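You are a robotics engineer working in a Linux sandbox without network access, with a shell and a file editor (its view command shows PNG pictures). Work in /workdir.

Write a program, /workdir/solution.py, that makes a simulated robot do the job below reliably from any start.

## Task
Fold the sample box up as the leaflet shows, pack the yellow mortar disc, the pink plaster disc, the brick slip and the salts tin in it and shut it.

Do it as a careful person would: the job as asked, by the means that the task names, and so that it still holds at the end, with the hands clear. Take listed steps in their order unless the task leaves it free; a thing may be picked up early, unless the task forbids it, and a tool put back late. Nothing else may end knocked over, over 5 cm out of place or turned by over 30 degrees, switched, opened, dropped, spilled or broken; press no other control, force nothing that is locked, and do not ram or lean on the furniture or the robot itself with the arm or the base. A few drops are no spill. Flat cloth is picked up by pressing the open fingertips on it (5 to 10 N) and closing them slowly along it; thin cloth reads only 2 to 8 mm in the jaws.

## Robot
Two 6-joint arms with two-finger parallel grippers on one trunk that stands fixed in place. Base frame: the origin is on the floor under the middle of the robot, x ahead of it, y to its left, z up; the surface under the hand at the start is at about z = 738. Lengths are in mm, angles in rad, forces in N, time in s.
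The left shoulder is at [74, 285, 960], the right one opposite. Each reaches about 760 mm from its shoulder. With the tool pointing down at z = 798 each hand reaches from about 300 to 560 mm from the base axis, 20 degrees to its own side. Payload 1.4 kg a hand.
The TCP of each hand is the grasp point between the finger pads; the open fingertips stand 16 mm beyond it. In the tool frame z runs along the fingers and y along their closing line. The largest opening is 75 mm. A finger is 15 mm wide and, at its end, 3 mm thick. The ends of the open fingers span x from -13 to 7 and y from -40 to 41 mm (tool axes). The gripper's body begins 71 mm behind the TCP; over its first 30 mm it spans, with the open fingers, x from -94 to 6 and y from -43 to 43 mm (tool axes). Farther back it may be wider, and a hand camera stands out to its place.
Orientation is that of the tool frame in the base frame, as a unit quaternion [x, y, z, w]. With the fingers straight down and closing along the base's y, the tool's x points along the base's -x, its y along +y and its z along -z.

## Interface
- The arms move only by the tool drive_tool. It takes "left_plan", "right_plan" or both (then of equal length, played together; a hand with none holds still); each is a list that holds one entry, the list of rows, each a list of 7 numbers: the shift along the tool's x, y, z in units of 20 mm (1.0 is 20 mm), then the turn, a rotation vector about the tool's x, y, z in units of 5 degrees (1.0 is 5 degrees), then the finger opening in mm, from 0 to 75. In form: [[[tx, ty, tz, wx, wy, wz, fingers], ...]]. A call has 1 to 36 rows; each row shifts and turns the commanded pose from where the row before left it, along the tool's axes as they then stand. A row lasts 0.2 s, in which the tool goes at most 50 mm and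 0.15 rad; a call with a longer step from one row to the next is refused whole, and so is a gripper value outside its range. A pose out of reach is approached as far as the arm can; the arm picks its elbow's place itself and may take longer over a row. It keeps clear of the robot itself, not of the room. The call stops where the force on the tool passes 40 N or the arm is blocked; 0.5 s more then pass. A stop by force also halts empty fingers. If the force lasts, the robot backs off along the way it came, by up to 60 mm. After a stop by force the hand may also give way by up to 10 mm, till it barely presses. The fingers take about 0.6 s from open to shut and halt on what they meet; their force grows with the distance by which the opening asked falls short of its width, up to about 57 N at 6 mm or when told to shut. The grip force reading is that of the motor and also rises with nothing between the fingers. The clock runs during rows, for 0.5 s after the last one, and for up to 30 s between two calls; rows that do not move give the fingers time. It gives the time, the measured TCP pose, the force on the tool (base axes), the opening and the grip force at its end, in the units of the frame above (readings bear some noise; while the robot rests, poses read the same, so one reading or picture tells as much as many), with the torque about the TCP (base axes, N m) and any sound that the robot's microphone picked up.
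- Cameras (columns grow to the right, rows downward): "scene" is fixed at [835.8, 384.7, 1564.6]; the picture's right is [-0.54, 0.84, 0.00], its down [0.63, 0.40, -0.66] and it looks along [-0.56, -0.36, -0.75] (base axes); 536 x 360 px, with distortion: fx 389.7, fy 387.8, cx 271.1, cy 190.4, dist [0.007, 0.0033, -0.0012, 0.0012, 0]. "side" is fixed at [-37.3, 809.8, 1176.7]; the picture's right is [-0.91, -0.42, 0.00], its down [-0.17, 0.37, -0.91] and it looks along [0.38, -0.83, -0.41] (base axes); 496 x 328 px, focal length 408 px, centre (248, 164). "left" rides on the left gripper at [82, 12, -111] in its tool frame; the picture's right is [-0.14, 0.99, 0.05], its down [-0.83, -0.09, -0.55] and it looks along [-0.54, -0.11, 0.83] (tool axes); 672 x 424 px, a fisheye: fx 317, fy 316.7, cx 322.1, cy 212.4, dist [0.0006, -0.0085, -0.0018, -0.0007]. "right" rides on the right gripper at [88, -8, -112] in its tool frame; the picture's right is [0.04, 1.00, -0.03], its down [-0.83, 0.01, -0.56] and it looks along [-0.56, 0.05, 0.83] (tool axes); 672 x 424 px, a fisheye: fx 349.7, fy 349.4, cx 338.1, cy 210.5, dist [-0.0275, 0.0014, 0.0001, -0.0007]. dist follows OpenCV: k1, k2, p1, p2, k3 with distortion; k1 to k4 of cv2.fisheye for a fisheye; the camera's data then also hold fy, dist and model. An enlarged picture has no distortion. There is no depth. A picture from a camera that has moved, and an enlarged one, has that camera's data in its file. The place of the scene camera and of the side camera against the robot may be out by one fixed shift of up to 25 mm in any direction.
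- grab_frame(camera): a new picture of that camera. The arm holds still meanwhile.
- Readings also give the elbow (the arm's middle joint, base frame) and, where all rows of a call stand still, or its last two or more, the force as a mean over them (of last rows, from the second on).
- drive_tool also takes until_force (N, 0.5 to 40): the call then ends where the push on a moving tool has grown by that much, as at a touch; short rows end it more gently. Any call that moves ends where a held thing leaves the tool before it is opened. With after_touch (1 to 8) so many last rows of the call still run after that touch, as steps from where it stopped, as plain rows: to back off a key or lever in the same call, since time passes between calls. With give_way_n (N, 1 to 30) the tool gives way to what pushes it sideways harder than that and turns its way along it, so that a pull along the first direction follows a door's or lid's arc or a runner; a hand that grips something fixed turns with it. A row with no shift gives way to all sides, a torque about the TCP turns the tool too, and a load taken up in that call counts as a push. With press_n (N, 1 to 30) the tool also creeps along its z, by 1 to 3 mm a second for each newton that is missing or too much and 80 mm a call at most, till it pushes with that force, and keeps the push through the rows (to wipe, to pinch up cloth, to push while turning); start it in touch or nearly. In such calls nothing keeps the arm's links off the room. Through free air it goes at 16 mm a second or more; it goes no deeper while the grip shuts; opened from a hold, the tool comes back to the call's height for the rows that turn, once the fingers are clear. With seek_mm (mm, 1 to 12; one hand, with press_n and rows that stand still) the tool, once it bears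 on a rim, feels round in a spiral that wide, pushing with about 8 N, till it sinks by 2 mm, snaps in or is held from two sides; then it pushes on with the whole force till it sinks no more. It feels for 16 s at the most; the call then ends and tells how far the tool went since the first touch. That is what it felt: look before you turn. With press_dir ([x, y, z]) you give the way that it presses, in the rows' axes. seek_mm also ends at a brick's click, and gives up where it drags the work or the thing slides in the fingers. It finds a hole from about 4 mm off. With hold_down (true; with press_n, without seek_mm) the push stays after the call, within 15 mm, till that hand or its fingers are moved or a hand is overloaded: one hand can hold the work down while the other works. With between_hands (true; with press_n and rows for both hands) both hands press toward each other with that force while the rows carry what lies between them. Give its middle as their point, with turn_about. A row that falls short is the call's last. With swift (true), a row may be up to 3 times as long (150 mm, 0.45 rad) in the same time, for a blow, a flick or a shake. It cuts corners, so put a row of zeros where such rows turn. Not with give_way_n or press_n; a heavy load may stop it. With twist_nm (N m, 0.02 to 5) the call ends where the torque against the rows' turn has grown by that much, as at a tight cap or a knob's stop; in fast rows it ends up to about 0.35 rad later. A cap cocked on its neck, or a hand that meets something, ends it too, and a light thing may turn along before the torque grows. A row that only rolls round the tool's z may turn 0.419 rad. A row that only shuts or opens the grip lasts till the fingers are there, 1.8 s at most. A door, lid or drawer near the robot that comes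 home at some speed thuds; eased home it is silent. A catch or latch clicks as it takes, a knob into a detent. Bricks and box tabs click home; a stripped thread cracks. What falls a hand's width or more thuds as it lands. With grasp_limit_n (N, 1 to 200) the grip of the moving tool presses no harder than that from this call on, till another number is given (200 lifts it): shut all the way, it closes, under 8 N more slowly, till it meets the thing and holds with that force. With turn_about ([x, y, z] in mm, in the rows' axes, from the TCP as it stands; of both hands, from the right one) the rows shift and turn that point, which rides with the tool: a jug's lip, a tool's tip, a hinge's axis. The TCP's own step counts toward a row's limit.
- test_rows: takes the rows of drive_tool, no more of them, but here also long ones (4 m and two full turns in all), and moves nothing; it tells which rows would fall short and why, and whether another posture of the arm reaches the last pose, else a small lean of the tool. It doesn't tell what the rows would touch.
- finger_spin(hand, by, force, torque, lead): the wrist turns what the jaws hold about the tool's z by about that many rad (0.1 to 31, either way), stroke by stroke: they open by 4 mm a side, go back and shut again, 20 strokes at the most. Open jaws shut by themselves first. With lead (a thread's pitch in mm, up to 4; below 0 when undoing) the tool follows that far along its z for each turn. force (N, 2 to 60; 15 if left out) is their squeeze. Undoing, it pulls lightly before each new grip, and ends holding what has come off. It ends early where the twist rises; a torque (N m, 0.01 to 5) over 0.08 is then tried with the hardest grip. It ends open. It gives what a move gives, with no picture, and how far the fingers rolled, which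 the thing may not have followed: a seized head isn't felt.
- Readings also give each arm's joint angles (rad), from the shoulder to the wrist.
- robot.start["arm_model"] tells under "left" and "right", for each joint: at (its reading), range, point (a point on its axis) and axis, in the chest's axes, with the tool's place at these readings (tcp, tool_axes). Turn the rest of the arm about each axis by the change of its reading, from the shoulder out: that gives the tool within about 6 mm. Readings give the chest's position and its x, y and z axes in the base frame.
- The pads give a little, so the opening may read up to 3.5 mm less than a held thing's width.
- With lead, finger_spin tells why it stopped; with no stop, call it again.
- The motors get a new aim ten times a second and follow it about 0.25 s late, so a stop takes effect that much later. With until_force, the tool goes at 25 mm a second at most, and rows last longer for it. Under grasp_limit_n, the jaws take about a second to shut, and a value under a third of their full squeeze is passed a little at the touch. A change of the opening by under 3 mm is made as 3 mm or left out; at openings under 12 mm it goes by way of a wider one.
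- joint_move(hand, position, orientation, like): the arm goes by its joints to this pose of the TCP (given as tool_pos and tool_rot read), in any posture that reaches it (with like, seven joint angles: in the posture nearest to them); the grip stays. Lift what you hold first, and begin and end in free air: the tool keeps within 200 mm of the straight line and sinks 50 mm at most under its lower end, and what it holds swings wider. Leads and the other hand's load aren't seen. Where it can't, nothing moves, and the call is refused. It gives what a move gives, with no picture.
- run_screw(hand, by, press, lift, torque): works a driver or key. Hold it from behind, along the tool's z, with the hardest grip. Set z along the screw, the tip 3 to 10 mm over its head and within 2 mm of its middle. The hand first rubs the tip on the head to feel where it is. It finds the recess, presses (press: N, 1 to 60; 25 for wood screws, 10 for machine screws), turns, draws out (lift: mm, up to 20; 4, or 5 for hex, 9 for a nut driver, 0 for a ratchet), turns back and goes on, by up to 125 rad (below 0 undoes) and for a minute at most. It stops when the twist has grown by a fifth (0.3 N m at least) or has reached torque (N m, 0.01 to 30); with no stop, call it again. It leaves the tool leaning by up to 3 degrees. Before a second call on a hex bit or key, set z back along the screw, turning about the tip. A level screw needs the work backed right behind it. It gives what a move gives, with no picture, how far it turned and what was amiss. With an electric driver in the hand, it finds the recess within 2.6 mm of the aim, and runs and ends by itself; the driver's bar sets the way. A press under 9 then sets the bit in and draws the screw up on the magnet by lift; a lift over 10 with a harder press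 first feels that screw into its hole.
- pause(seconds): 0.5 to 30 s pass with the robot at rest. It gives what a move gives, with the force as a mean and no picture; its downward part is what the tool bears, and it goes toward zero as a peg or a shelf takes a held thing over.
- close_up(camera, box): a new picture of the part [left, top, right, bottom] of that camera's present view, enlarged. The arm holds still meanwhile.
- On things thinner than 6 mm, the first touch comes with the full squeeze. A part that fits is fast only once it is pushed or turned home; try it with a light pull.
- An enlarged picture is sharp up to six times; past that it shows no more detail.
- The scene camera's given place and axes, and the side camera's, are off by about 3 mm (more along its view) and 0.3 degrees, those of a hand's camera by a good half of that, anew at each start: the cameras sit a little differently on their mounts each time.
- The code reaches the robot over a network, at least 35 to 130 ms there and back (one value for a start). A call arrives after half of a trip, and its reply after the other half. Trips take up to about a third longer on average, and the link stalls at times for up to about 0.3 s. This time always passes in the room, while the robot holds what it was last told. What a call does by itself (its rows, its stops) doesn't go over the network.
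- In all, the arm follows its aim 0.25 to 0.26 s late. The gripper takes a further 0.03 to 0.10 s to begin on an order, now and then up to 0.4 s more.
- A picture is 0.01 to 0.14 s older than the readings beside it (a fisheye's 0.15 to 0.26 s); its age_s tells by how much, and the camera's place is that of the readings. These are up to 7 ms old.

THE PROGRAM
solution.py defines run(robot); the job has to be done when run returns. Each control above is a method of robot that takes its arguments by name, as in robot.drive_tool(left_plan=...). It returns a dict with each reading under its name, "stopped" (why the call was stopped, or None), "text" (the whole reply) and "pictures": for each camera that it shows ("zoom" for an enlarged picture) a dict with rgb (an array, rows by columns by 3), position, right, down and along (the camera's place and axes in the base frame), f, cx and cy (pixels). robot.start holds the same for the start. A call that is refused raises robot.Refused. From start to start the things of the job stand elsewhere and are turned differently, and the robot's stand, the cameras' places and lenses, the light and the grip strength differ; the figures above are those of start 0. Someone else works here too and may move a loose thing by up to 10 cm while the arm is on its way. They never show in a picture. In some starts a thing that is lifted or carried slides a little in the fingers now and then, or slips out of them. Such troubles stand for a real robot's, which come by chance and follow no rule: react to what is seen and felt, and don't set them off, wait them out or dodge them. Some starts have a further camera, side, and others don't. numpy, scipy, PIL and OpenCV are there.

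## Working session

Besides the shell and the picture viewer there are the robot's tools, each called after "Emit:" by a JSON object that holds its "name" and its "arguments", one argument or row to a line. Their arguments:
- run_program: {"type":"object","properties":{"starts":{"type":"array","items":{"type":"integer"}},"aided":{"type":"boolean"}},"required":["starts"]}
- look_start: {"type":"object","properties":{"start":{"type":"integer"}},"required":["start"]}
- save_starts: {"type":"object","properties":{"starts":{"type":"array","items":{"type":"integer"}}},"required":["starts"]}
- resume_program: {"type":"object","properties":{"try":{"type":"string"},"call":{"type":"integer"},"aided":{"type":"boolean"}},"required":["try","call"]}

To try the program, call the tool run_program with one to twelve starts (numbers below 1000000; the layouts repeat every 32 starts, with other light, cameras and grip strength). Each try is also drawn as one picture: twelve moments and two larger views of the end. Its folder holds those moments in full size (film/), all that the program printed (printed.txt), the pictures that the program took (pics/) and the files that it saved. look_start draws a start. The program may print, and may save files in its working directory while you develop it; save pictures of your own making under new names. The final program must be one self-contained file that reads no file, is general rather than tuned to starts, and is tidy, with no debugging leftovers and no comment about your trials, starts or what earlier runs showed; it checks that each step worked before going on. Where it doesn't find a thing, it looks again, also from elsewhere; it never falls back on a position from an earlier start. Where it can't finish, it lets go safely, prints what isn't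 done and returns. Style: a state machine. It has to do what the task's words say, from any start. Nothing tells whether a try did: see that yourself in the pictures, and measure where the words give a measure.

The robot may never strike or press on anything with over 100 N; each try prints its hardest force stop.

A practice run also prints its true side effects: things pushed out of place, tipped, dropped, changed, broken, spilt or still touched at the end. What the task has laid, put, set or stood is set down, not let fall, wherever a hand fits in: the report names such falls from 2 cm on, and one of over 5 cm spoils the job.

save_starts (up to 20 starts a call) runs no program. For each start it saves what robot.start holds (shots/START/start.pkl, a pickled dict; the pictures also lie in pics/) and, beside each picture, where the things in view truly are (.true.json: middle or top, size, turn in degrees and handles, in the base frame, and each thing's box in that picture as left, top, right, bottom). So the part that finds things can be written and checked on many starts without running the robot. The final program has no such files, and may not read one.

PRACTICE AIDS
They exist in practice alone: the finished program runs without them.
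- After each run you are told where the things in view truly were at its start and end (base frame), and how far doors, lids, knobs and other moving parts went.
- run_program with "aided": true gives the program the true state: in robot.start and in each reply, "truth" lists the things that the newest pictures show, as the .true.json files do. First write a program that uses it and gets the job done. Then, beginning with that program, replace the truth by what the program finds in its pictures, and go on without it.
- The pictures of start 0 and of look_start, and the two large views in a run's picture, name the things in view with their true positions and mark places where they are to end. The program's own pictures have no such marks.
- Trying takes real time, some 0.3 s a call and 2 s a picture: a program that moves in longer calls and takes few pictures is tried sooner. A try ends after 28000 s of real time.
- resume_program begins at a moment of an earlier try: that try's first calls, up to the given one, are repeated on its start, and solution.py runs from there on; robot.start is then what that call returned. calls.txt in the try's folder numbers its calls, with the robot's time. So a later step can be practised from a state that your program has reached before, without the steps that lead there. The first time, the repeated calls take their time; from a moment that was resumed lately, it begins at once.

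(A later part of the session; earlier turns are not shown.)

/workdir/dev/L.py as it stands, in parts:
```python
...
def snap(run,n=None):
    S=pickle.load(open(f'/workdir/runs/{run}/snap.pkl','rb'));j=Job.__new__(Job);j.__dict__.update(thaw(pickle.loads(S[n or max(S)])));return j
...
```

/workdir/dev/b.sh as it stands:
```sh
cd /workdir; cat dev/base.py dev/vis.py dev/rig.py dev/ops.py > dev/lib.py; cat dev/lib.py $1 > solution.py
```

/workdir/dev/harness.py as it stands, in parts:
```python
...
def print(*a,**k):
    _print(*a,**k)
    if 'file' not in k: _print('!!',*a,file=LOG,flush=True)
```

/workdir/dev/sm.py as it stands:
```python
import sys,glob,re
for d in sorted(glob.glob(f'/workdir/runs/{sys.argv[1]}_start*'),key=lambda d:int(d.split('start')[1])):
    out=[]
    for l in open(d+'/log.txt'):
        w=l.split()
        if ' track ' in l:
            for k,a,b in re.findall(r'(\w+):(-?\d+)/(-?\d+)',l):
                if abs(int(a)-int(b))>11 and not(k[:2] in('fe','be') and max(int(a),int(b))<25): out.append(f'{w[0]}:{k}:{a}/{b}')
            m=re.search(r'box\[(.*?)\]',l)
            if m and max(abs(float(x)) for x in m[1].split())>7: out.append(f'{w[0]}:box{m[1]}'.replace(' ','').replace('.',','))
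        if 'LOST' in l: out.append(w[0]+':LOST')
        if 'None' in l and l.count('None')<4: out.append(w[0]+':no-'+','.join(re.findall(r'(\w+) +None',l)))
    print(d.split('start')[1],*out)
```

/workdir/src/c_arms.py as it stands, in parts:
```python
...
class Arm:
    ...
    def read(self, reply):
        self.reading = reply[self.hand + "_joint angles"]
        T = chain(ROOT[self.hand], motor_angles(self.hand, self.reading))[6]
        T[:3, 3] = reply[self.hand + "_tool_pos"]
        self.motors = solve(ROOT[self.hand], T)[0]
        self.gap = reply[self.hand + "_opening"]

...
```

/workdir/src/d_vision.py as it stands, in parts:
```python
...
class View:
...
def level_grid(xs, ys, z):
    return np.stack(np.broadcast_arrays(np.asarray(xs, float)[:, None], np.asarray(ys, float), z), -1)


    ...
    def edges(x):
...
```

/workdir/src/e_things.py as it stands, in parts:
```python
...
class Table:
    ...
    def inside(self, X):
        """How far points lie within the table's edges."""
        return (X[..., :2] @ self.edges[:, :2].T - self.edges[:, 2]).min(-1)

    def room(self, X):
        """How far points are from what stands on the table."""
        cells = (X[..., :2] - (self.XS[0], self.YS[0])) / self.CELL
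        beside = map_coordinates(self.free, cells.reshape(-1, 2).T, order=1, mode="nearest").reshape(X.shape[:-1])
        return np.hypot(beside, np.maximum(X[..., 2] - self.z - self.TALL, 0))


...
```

```bash
cd /workdir && python3 dev/sm.py 072 | cut -c1-420; for s in 9 17 29; do echo "## $s"; sed -n '/=== shut/,$p' runs/072_start$s/log.txt | awk '/=== /{n++} n<2' | grep -vE "leave_hold|samples|shut_lid\+(5|8|13)" | sed 's/ o0//g;s/\. */ /g;s/  */ /g' | cut -c1-140; done
```

```text
7 635:lid:80/94 635:flap:66/85
8 479:no-yello
9 607:no-salts 642:lid:72/52 642:no-pink,brick,salts 647:LOST 656:no-pink,brick 696:LOST 696:no-brick 733:LOST 733:LOST 738:LOST 738:LOST 747:LOST 747:LOST 752:LOST 752:LOST 761:LOST 761:LOST 766:LOST 766:LOST 775:LOST 775:LOST 780:LOST 780:LOST 789:LOST 789:LOST 794:LOST 794:LOST
10 89:no-salts 285:LOST 301:LOST 317:LOST 333:LOST 349:LOST
11
12 417:front:74/90 467:front:76/90 467:box1,-8,0, 472:front:76/90 485:no-brick 533:no-pink 557:no-pink
17 97:no-salts 600:box-0,10,0, 600:no-pink,brick 605:LOST 616:no-brick 647:lid:66/53 647:no-yello,pink,brick 652:lid:66/53 687:LOST 687:no-yello,pink 727:LOST 727:no-yello,pink
20 583:no-salts 618:back:36/52 618:lid:72/53 618:flap:122/35 618:box1,10,-0, 618:no-yello,brick,salts 623:LOST 632:no-yello,brick,salts 672:LOST 672:lid:54/69 672:flap:36/6 672:no-brick 677:lid:54/69 711:flap:80/-6 716:LOST
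28 143:no-salts
29 564:no-salts 599:lid:72/52 599:no-yello,pink,salts 604:lid:72/52 639:LOST 639:no-pink 679:LOST 735:LOST 735:no-yello,pink 789:LOST 789:no-yello,pink
## 9
611 === shut t=1268 real=1222
611 plan 4 6 left [429 -77 ] 0 here 0s
616 track [430 -77 ] 0 q0 18/611 | 
617 take_hold+3 r[-59 -85 28] e[ 0 -1 -1] o9 
619 shut_lid+6 l[ 4 155 180] e[ 1 3 -3] lid=8 box[ 1 -6 -0 ]
627 shut_lid+10 r[ 0 -95 37] e[ 0 -4 0] box[ 1 -4 -1 ]
628 shut_lid+12 l[ 1 -8 95] e[1 4 0] back=91 lid=66 box[ 1 -4 -1 ]
630 shut_lid+14 r[ 1 -63 90] e[ 1 10 7] back=86 lid=74 flap=94 box[ 1 8 -1 ]
631 tuck_flap+4 l[ -3 -12 87] e[-3 0 -6] r[ 3 -67 86] e[3 7 6] lid=78 flap=76 box[ 0 10 -1 ]
632 tuck_flap+4 l[ -4 -13 77] e[ -4 1 -10] r[ 1 -70 77] e[1 4 2] back=88 lid=82 flap=63 box[ 0 11 -1 ]
633 tuck_flap+4 l[ -5 -15 68] e[ -5 1 -12] r[ 0 -70 72] e[0 4 1] back=90 lid=84 flap=56 box[ 0 11 -1 ]
634 shut_lid+18 r[ -1 -86 70] e[-1 1 0] box[ 0 11 -1 ]
635 shut_lid+19 r[ -2 -158 89] e[-2 -1 -2] box[ 0 11 -1 ]
636 shut_lid+21 l[ -3 -20 59] e[-3 0 7] lid=88 flap=12 box[ 3 7 -2 ]
637 rise+6 l[ -2 -21 92] e[-2 0 0] lid=77 flap=34 box[ 3 7 -2 ]
642 track [433 -71 ] -1 q0 21/353 back:50/52(-17) lid:72/52(-10) flap:42/34(-5) beL:96/89 | beL=89 back=52 lid=52
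## 17
560 === shut t=1159 real=1162
560 plan 5 0 left [ 454 -103 ] 9 here 0s
565 track [ 455 -104 ] 9 q0 25/552 | 
566 take_hold+3 r[-64 -83 32] e[-1 -2 -2] o9 
568 shut_lid+6 l[ 3 152 177] e[-1 4 -5] lid=10 box[ 1 -8 -1 ]
576 shut_lid+10 r[ -2 -94 37] e[-2 -6 -5] box[ 1 -6 -1 ]
577 shut_lid+12 l[ 2 -7 98] e[2 4 0] lid=64 back=91 box[ 1 -6 -1 ]
579 shut_lid+14 r[ 1 -63 96] e[1 7 8] lid=72 back=86 flap=99
580 tuck_flap+4 l[ 1 -10 93] e[ 1 1 -3] r[ 0 -67 90] e[0 4 6] lid=75 flap=91 box[ 1 4 -1 ]
581 tuck_flap+4 l[ 1 -11 91] e[1 3 1] r[ 0 -69 83] e[0 2 4] box[ 1 5 -1 ]
582 tuck_flap+4 l[ 1 -15 91] e[1 0 8] r[ 1 -73 79] e[ 1 -2 4] lid=71 back=90 flap=94 box[ 1 4 -1 ]
583 tuck_flap+4 l[ 2 -17 91] e[ 2 1 15] r[ 1 -74 78] e[ 1 -3 4] box[ 2 4 -1 ]
584 tuck_flap+4 l[ 3 -20 91] e[ 3 -2 22] r[ 2 -77 77] e[ 2 -6 3] inner=97
585 tuck_flap+4 l[ 3 -20 91] e[ 3 -2 22] r[ 2 -76 77] e[ 2 -5 3] 
586 tuck_flap+4 l[ 3 -20 91] e[ 3 -2 22] r[ 2 -76 77] e[ 2 -5 3] 
587 tuck_flap+4 l[ 3 -20 91] e[ 3 -2 22] r[ 2 -76 77] e[ 2 -5 3] box[ 3 1 -1 ]
588 tuck_flap+4 l[ 3 -20 91] e[ 3 -2 22] r[ 2 -76 77] e[ 2 -5 3] box[ 3 1 -1 ]
589 tuck_flap+4 l[ 3 -20 91] e[ 3 -2 22] r[ 2 -75 77] e[ 2 -4 3] box[ 3 1 -1 ]
590 tuck_flap+4 l[ 4 -21 91] e[ 4 -2 22] r[ 2 -76 77] e[ 2 -5 3] top=83 box[ 3 1 -1 ]
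591 tuck_flap+4 l[ 4 -21 91] e[ 4 -3 22] r[ 2 -75 77] e[ 2 -5 3] box[ 3 1 -1 ]
592 shut_lid+17 l[ -1 -4 105] e[-1 0 -4] lid=73 flap=88 box[ 0 27 -2 ]
593 shut_lid+18 r[ -1 -80 74] e[-1 4 0] flap=62 box[ 0 27 -2 ]
594 shut_lid+19 r[ -1 -153 93] e[-1 1 -3] box[ 0 27 -2 ]
595 shut_lid+25 l[ 1 167 138] e[ 1 0 -2] beL=89 lid=42 back=49 box[ 0 27 -2 ]
600 track [452 -86 ] 7 q0 22/363 back:42/50(36) lid:48/42(39) flap:58/61(23) beL:98/89 | box[-0 10 0 ]
## 29
568 === shut t=1141 real=1108
568 plan 1 3 left [414 -73 ] 0 here 0s
573 track [415 -74 ] 0 q0 27/568 | 
574 take_hold+3 r[-72 -89 30] e[-2 -3 1] o9 
576 shut_lid+6 l[ 2 156 182] e[-2 2 -5] front=90 lid=8 flap=60 box[ 0 -9 -1 ]
584 shut_lid+10 r[ -1 -99 34] e[-1 -7 -4] box[ 0 -6 -1 ]
585 shut_lid+12 l[ 0 -9 93] e[ 0 2 -2] back=91 lid=66 box[ 0 -6 -1 ]
587 shut_lid+14 r[ 1 -67 91] e[1 8 7] back=86 lid=75 flap=90 box[ 0 8 -1 ]
588 tuck_flap+4 l[ -1 -13 90] e[-1 -2 -4] r[ 2 -69 87] e[2 7 8] lid=77 flap=84 box[ 0 9 -1 ]
589 tuck_flap+4 l[ -2 -16 81] e[-2 -1 -6] r[ 1 -74 77] e[1 2 2] lid=81 flap=71 box[ 0 10 -1 ]
590 tuck_flap+4 l[ -5 -17 69] e[ -5 -1 -11] r[ 1 -73 72] e[1 2 2] back=89 lid=84 flap=59 box[ 0 10 -1 ]
591 shut_lid+18 r[ -3 -89 70] e[-3 -1 0] box[ 0 10 -1 ]
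592 shut_lid+19 r[ -1 -158 90] e[-1 0 -2] box[ 0 10 -1 ]
593 shut_lid+21 l[ -4 -24 58] e[-4 -3 6] back=90 lid=88 flap=12 box[ 2 7 -2 ]
594 rise+6 l[ -2 -22 91] e[-2 -1 -1] back=86 lid=77 flap=34 box[ 2 6 -2 ]
599 track [418 -69 ] 0 q0 24/340 back:48/52(-13) lid:72/52(-7) flap:36/35(-4) beL:96/89 | beL=89 back=52 lid=52
```

```bash
cd /workdir && for s in 9 10 17 20 29; do grep -h LOST runs/072_start$s/log.txt | sed -E 's/ \[.*\] -?[0-9]+ q/ q/; s/(\/[0-9]+) .*\|/\1/; s/[a-zA-Z]+=-?[0-9]+//g;s/LOST//;s/\. +/ /g;s/  +/ /g' | tr '\n' ';' | cut -c1-330; echo; done; grep -B7 -A1 '!! While pack' runs/072_start20/log.txt runs/072_start9/log.txt runs/072_start28/log.txt -h | sed 's/\. */ /g;s/  */ /g'| cut -c1-150; cat > dev/t.py <<'E'
exec(open('dev/L.py').read())
j=snap('072_start11');print(j.box.size,j.table.edges.round(2),j.box.angles)
G=level_grid(np.arange(800,100,-40),np.arange(600,-600,-40),j.table.z)
for r,x in zip(G,G[:,0,0]): print(int(x),''.join(' ' if i<0 else '#' if a<1 else '.' for a,i in zip(j.table.room(r),j.table.inside(r))))
E
python3 dev/t.py | sed 's/np.float64//g'
```

```text
647 q0.15/390 ;696 q0.00/355 box[ 1 -77 -15.];733 q-0.08/339 box[ 1 -132 -9.];733 q0.13/213 box[ 1 -132 -9.];738 q-0.06/241 box[ 1 -132 -9.];738 q0.15/159 box[ 1 -132 -9.];747 q-0.08/339 box[ 1 -132 -9.];747 q0.12/222 box[ 1 -132 -9.];752 q-0.07/240 box[ 1 -132 -9.];752 q0.08/175 box[ 1 -132 -9.];761 q-0.08/338 box[ 1 -132 -9.];

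285 q0.15/357 ;301 q0.14/359 ;317 q0.14/359 ;333 q0.14/353 ;349 q0.13/362 ;

605 q0.17/407 box[-0 10 0.];687 q-0.03/352 box[ 17 -75 -14.];727 q-0.05/305 box[ 11 -78 -11.];

623 q0.14/352 box[ 1 10 -0.];672 q0.02/332 box[ 5 -82 -13.];716 q0.14/356 ;

639 q-0.05/349 box[ 17 -70 -17.];679 q0.03/348 box[ 1 -99 -10.];735 q-0.05/377 box[ 11 -72 -16.];789 q-0.03/370 box[ 12 -76 -15.];

546 samples salts [ 199 -145 ]/[ 198 -144 ]
547 transfer+2 r[-229 -116 6] e[2 1 0] o63 
548 transfer+3 r[-232 -117 4] e[-2 0 -2] o46 
549 transfer+7 r[ -49 -408 29] e[-7 15 2] o46 
550 transfer+8 r[ -43 -407 4] e[ 0 12 -2] o46 
551 transfer+14 r[ -42 -406 5] e[ 1 13 -1] o56 
552 rise+6 r[ -48 -403 53] e[0 0 0] o56 
!! While packing the samples: stopped in row 5 (right hand): the arm was blocked; the commanded pose is now the measured one
552 === recover t=1108 real=1135
--
506 === line_up t=1063 real=1065
506 plan 4 6 left [430 -77 ] 0 here 0s
506 === pack t=1063 real=1065
510 samples brick [ 335 -342 ]/[ 333 -340 ]
511 transfer+2 r[ -97 -270 1] e[-1 -3 0] o60 
512 transfer+3 r[ -99 -270 -1] e[-3 -3 -2] o42 
513 transfer+7 r[ -42 -176 24] e[0 0 0] o15 
!! While packing the samples: stopped in row 12 (right hand): the held thing left the tool; the commanded pose is now the measured one
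513 === recover t=1081 real=1076
--
574 transfer+7 r[-38 -36 31] e[-2 -3 -1] o52 
575 transfer+8 r[-40 -34 7] e[-3 -3 -1] o52 
576 transfer+14 r[-40 -33 6] e[-3 -2 -2] o64 
577 rise+6 r[-38 -31 84] e[-1 0 1] o64 
582 track [441 -52 ] 1 q0 32/838 | 
582 samples yello [482 -95 ]/[482 -94 ] pink [394 -5 ]/[394 -4 ] brick [482 -11 ]/[479 -8 ] salts [402 -87 ]/[402 -85 ]
582 === pack t=1132 real=1130
!! While packing the samples: the brick slip is out of reach
582 === recover t=1132 real=1131
[206.5 171.5  52.8   7.6   3.6] [[   1.   -0.  350.]
 [   0.    1. -490.]] {'floor': 0.0, 'front': 90, 'top': 82, 'inner': 98, 'back': (4.0), 'lid': (-4.0), 'flap': (62.0), 'sideL': (92.0), 'front earL': (94.0), 'back earL': (90.0), 'wingL': (0.0), 'sideR': (90.0), 'front earR': (96.0), 'back earR': (92.0), 'wingR': 0.0}
800 ....######..................  
760 ............................  
720 ............................  
680 ............................  
640 ............................  
600 ............................  
560 ............................  
520 ............................  
480 ............................  
440 ............................  
400 ............................  
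360 ............................  
320                               
280                               
240                               
200                               
160                               
120                               
```

```bash
cd /workdir; ls; wc -l src/*; cat b.sh; cat src/j_fold.py
```

```text
b.sh
dev
pics
runs
shots
solution.py
src
start0
   208 src/a_geometry.py
   143 src/b_box.py
   161 src/c_arms.py
   163 src/d_vision.py
   133 src/e_things.py
   108 src/e_track.py
   180 src/f_bench.py
   384 src/g_plans.py
   159 src/h_watch.py
   190 src/i_carry.py
   258 src/j_fold.py
   159 src/k_job.py
  2246 total
#!/bin/bash
# usage: b.sh "python settings"
cd /workdir; cat src/*.py dev/harness.py > solution.py
echo "RESUME=None;FIX='';UNTIL=();WATCH=();CAMS=();CHEAT=False;LIMIT=5000;MAXREC=3;$1" >> solution.py
# --------------------------------------------------------------------------
# Folding
# --------------------------------------------------------------------------

# So many mm of a finger's way are lost before flat card follows it.
SLACK = 16.0


class Folder(Carrier):
    """Carries out the steps on the card."""

    def __init__(self, robot):
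        super().__init__(robot)
        self.rolled = False

    def take_up(self, step):
        """Bring the box to where a step can be done and both hands to where it begins; gives the plan."""
        for moves in range(12):
            plan = self.plan(step, content=moves > 0)
            if plan.pose is not self.box.pose:
                self.drag(plan)
            elif not self.make_room(plan.work.sweep, plan.hold.sweep, self.footprint(plan.pose)):
                self.begin(plan)
                return plan
        raise Trouble("the box doesn't come to lie where the hands can work on it")

    def begin(self, plan):
        self.arrive({pick.hand: Way(self.box.pose @ pick.first.pose, pick.first.opening) for pick in (plan.work, plan.hold)})
        self.glance()

    def drag(self, later):
        """Slide the box to the place of a later plan, in as many goes as that takes."""
        for _ in range(8):
            left = inv(self.box.pose) @ later.pose
            if norm(left[:3, 3]) < 7 and (abs(yaw_of(left)) < 4 or not self.box.walls()):
                return
            for share in (1, 0.7, 0.45, 0.25):
                shift = between(np.eye(4), left, [share], PIVOT)[0] if self.box.walls() else tr(*share * left[:3, 3])
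                pull = shift if self.box.walls() else tr(*shift[:3, 3] * (1 + SLACK / norm(shift[:3, 3])))
                step = drag_step(self.box, pull)
                plan = self.plan_at(step, self.fits(step, 2), self.box.pose)
                if plan:
                    break
            else:
                raise Trouble("the hands can't slide the box")
            if not self.make_room(plan.work.sweep, later.work.sweep, later.hold.sweep, self.footprint(later.pose)):
                self.slide(plan, pull, shift)

    def slide(self, plan, pull, shift):
        hand, pose = plan.work.hand, plan.work.how
        self.begin(plan)
        self.take_hold(plan.work, 15)
        force = np.zeros(3) if self.box.walls() else down(15) + 6 * pull[:3, 3] / norm(pull[:3, 3])
        self.move({hand: [Way(T @ pose, 0, force) for T in between(np.eye(4), pull, np.linspace(0, 1, 6), PIVOT)]
                   + [Way(pull @ pose, 0, force * (0, 0, 0.5))]}, step=8)
        self.move({hand: [Way(pull @ pose, min(plan.work.first.opening, 30))]}, hold=2)
        self.rise(hand)
        self.place_box(self.box.pose @ shift)
        self.observe(self.box.walls(), 30)

    def take_hold(self, hold, force=PRESS):
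        """Pinch a wall with open fingers, or press the card down with shut ones."""
        if hold.first.opening:
            self.move({hold.hand: [Way(hold.how, 40), Way(hold.how, 0)]}, hold=2, grasp_limit_n=200)
        else:
            self.move({hold.hand: [Way(tr(0, 0, 10) @ hold.how, 0), Way(hold.how), Way(hold.how, 0, down(force))]})
        if norm(self.where(hold.hand) - apply(hold.how, TIP)) > 12:
            raise Trouble(f"the {hold.hand} hand didn't get to its hold")

    def leave_hold(self, hold):
        self.move({hold.hand: [Way(hold.how, min(hold.first.opening, 30))]}, hold=2)
        self.move({hold.hand: [Way(hold.first.pose)]})

    def pinch_up(self, hand, flange):
        """Lift a flat panel's edge: squeeze the panel against the finger that stands beside its crease, and tilt the hand.

        Where the edge slips off the finger, the crease has given a little, and the next go is easier.
        """
        arm, place, wide = self.arms[hand], flange.straddle, flange.wide
        stand, tip = place(wide, -2.5), finger(flange.side, 25)
        for _ in range(4):
            self.move({hand: [Way(place(wide, -2.5, 8), wide), Way(stand), Way(stand, wide, down(5)), Way(stand, wide, down(PRESS))]},
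                      point=tip, grasp_limit_n=200)
            self.move({hand: [Way(place(flange.span, -2.8), 0, down(PRESS))]}, rows=3, hold=3, point=tip, grasp_limit_n=16)
            tilt = 0
            for tilts, squeeze in (((-3, -3, -3, -3, -2, -1, 0, 2, 4, 6), 16), ((8, 10, 12, 13), 20), ((15, 18, 24, 35), 25)):
                if arm.gap > 30:
                    ways = [Way(place(arm.gap - (t - tilt) / 6, t), 0, flange.press(t)) for t in tilts]
                    self.move({hand: ways}, step=6, hold=2, point=finger(flange.side, arm.gap - 15), loose=True, grasp_limit_n=squeeze)
                    tilt = tilts[-1]
            lifted = tilt > 20 and arm.gap > 20
            self.move({hand: [Way(place(arm.gap, tilt), 0, down(14)), Way(place(75, tilt), 75, down(3)), Way(place(75, tilt / 2, 6))]},
                      point=finger(flange.side, 60), loose=True, grasp_limit_n=14)
            self.move({hand: [Way(place(75, 0, 8))]}, grasp_limit_n=200)
            if not tilt:
                raise Trouble("the finger missed the card's edge")
            if lifted:
                return
        raise Trouble("the card's edge keeps slipping off the finger")

    def swing_over(self, hand, flange, angle, goal):
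        """Catch a raised panel with the outer finger and feel it round its crease, to the goal or as far as it goes."""
        width, hook, push = flange.width, flange.hook, 3
        x, _, z = np.maximum(apply(ry(angle), (-width, 0, 0)) + down(14), (-width, 0, -1))
        self.move({hand: [flange.hook_at((-width - 8, 0, z + 9)), flange.hook_at((-width - 8, 0, z), down(2 * (z < 1))),
                          flange.hook_at((x, 0, z), (4 if angle < 30 else 1, 0, 0))]}, step=8, point=hook, grasp_limit_n=200)
        for _ in range(30):
            x, _, z = apply(inv(flange.crease), self.where(hand, hook))
            flank = 10 if x < -1 else 0
            before, angle = angle, 180 - np.degrees(np.arctan2(z + flank, x))
            if angle > before + 50:
                raise Trouble("the finger lost the panel")
            if angle > min(goal - 4, 158) or push >= 19:
                return angle
            stalled = angle < before + 5
            push = min(19, push + 4 * stalled) if angle > 125 else np.clip(push + 2 * stalled - 0.5, 3, 11)
            inward = (push + 4) / np.tan(np.radians(np.clip(angle + 25, 45, 90)))
            place = apply(ry(min(angle + 18, goal + 3)), (-width if flank else 11 - width, 0, 0)) + down(flank)
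            force = apply(ry(angle + np.interp(angle, (100, 130), (5, -5))), (inward, 0, push))
            self.move({hand: [flange.hook_at(place, force)]}, step=6, point=hook)
        raise Trouble("the panel doesn't fold over")

    def fold_flange(self, name, goal):
        """Fold a side or a wing right over and hold it there, so that it springs back to upright."""
        plan = self.take_up(flange_step(self.box, name))
        hand, flange, angle = plan.work.hand, plan.work.how, self.box.angles[name]
        self.take_hold(plan.hold)
        if angle < 11:
            self.pinch_up(hand, flange)
        else:
            self.move({hand: [flange.hook_at((-flange.width - 8, 0, 65))]})
        angle = self.swing_over(hand, flange, max(angle, 14), goal)
        self.box.angles[name] = 92
        self.call("pause", seconds=8)
        self.move({hand: [flange.push(angle), flange.push(125), flange.push(100), flange.hook_at((-15, 0, 45)),
                          flange.hook_at((-15, 0, 75))]}, point=flange.hook)
        self.leave_hold(plan.hold)

    def fold_ear(self, name, furthest):
        plan = self.take_up(ear_step(self.box, name))
        hand, ear = plan.work.hand, plan.work.how
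        start = -60 if self.box.angles[name] < 30 else 0
        self.take_hold(plan.hold)
        first = ear.push(start, gap=6)
        self.move({hand: [Way(raised(first.pose, self.box.H + 20), 0), first]}, grasp_limit_n=200)
        self.move({hand: [ear.push(angle, 1) for angle in np.arange(start + 15, furthest - 10, 15)] + [ear.push(furthest, 3)]},
                  step=12, hold=10)
        last, self.box.angles[name] = ear.push(65), 92
        self.move({hand: [ear.push(angle) for angle in np.linspace(furthest, 65, 5)] + [Way(raised(last.pose, self.box.H + 20))]})
        self.leave_hold(plan.hold)

    def roll_front(self):
        """Raise the front wall, roll the inner wall over the ears and press its tabs home."""
        plan = self.take_up(front_step(self.box))
        hand, front, box = plan.work.hand, plan.work.how, self.box
        hook, H = front.flange.hook, box.H
        self.take_hold(plan.hold)
        if self.rolled:
            start = box.angles["front"] - 15
            self.move({hand: [front.hook_at(front.place(1.3, 1.9)), front.shoulder(start, 1.3)]}, point=hook, grasp_limit_n=200)
            self.move({hand: [front.shoulder(wall) for wall in np.linspace(start, 92, 7)]}, step=6, point=hook)
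        else:
            if box.angles["front"] < 15:
                self.pinch_up(hand, front.flange)
                self.move({hand: [front.hook_at((0, -box.end - 4, 0)), front.hook_at((0, 6 - box.end, -2)),
                                  front.hook_at((0, 2 - box.end, -2), (0, 4, 0))]}, step=4, point=hook)
                for wall, roll in ((5, 20), (15, 32), (30, 32), (50, 30), (65, 25)):
                    self.move({hand: [front.lift(wall, roll)]}, step=6, point=hook)
                self.move({hand: [front.hook_at(front.place(*p)) for p in ((1.25, 1.52), (2.05, 1.07), (2.3, 1.8))]}, step=15, point=hook)
            self.move({hand: [front.push_at(front.place(2.3, 1.95)), front.push_at(front.place(2.2, 0.8))]}, point=front.pusher)
            self.move({hand: [front.push_at(front.place(*p)) for p in ((1.43, 0.86), (0.9, 1.34), (0.05, 1.62))]}, step=10, point=front.pusher)
            self.move({hand: [front.roll(angle) for angle in range(15, 76, 15)]}, step=5, point=front.pusher)
        self.move({hand: [front.roll(90)] + [front.push_at((0, H - 14 - box.b, z), lean, (0, 1, 0)) for z, lean in ((H - 15, 8), (23, 0))]},
                  step=5, hold=1, point=front.pusher)
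        for opening, z, force in ((H - 20, 18, 5), (H - 24, 11, 6), (H - 32, 10, 3), (0, 10, 0), (0, 10, 0)):
            self.move({hand: [front.astride(opening, z, force)]}, rows=3, hold=1, loose=True)
        if 5 < self.arms[hand].gap < 16:
            self.rolled = True
            box.angles.update(front=50, top=53, inner=53)
            self.press_tabs(hand, front)
        self.move({hand: [front.astride(0, 12)._replace(opening=55)]}, hold=2, grasp_limit_n=200)
        self.rise(hand)
        self.leave_hold(plan.hold)

    def press_tabs(self, hand, front):
        """Pinch the rolled wall and push it down, with a new grip each time, till both tabs have clicked."""
        for _ in range(9):
            if self.locked():
                break
            self.move({hand: [front.astride(0, 10)._replace(opening=16)] * 3 + [front.astride(0, 25)._replace(opening=16)]}, hold=1)
            self.move({hand: [front.astride(0, 25)]}, hold=5, grasp_limit_n=24)
            for squeeze in (24, 19, 14, 9):
                if not self.locked() and self.where(hand)[2] > 7:
                    self.move({hand: [front.astride(0, 20, 33)]}, hold=2, grasp_limit_n=squeeze)
            self.move({hand: [front.astride(0, 12)]})

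    def locked(self):
        return self.heard.count("click") > 1

    def crease_back(self):
        """Take the lid by its flap, swing it up so that the back wall's crease breaks in, and fold the flap."""
        plan = self.take_up(back_step(self.box))
        hand, lid = plan.work.hand, plan.work.how
        self.take_hold(plan.hold)
        if self.box.angles["flap"] < 10:
            self.pinch_up(hand, lid.flange)
        self.move({hand: [Way(plan.work.first.pose)]})
        self.travel(hand, self.box.pose @ lid.approach(60).pose, 25)
        self.move({hand: [lid.approach(14), lid.pinch(0, 28)._replace(opening=25)]}, step=12)
        self.move({hand: [lid.pinch(0, 34)]}, hold=4, grasp_limit_n=25)
        self.move({hand: [lid.swing(back) for back in np.linspace(0, lid.highest, 10)]}, step=12, hold=10)
        self.move({hand: [lid.swing(back) for back in np.linspace(lid.highest, 0, 10)]}, step=15)
        self.move({hand: [lid.pinch(0, flap) for flap in (45, 60, 80, 100, 120)]}, hold=2)
        self.box.angles["flap"] = 58
        self.move({hand: [lid.pinch(0, 90), lid.pinch(0, 65), lid.pinch(0, 65)._replace(opening=30)]}, hold=3, grasp_limit_n=200)
        self.move({hand: [lid.pinch(0, 65, 110)._replace(opening=30)]})
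        self.leave_hold(plan.hold)

    def shut_lid(self):
        """Swing the lid over while the right hand first holds the box and then guides the flap in."""
        plan = self.take_up(shut_step(self.box))
        lid, box = plan.work.how, self.box
        self.take_hold(plan.hold)
        self.move({"left": [lid.behind(12)]}, grasp_limit_n=200)
        self.move({"left": [lid.carry(back) for back in (7, 15, 30, 45, 60, 70)]}, step=12)
        for angles in ((75, 0, 0.35), (92, 0, 0.3), (92, 10, 0.48), (92, 20, 0.63), (90, 8, 0.65)):
            self.move({"left": [lid.push(*angles)]}, step=12)
        self.leave_hold(plan.hold)
        self.move({"right": [Way(tr(0, -70, 0) @ plan.hold.first.pose), stop_at(box, -60, 20), stop_at(box, -20, -14),
                             stop_at(box, -4, -14)]})
        self.move({"left": [lid.push(92, angle, 0.65) for angle in (20, 35, 50, 66)]}, step=12)
        self.move({"right": [stop_at(box, -30, -10), stop_at(box, -55, 10), stop_at(box, -45, 45), stop_at(box, -25, 55)]})
        self.move({"right": [stop_at(box, -10, 40), stop_at(box, 3, 35, 2, 30), stop_at(box, 14, 32, 4, 25)]}, step=6, hold=2)
        tucked = self.tuck_flap(lid)
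        if not tucked:
            self.move({"left": [lid.push(91, 60, 0.65)]})
        self.move({"right": [stop_at(box, 0, 18, 0, 25)]}, rows=8)
        self.move({"right": [stop_at(box, -40, 25), stop_at(box, -70, 40)]})
        if tucked:
            self.move({"left": [lid.push(91, 90, 0.65, (0, -2, -6)), lid.push(92, 90, 0.65, (0, -2, -12))]}, step=6, hold=3)
            self.rise("left")
            box.angles.update(back=89, lid=92, flap=88)
        else:
            self.move({"left": [lid.push(back, 45, 0.75) for back in (90, 70, 50, 30)]})
            box.angles.update(back=52, lid=45)

    def tuck_flap(self, lid):
        """Press the lid down ever harder, while the right hand bends the flap in, till that is behind the front wall."""
        box, push = self.box, 2.5
        for k, (angle, z) in enumerate([(68, 28), (72, 23), (76, 19), (80, 18)] + [(84, 18)] * 8):
            self.move({"left": [lid.push(91, angle, 0.65, (0, -2, -2 - k))], "right": [stop_at(box, 13, z, push, 25)]}, step=5)
            _, y, z = self.where("left") - (0, box.b, box.H)
            if np.degrees(np.arctan2(-y, z)) > 79:
                return True
            push = np.clip(push + (12 - box.b - self.where("right")[1]) / 6, 1, 8)
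        return False
```

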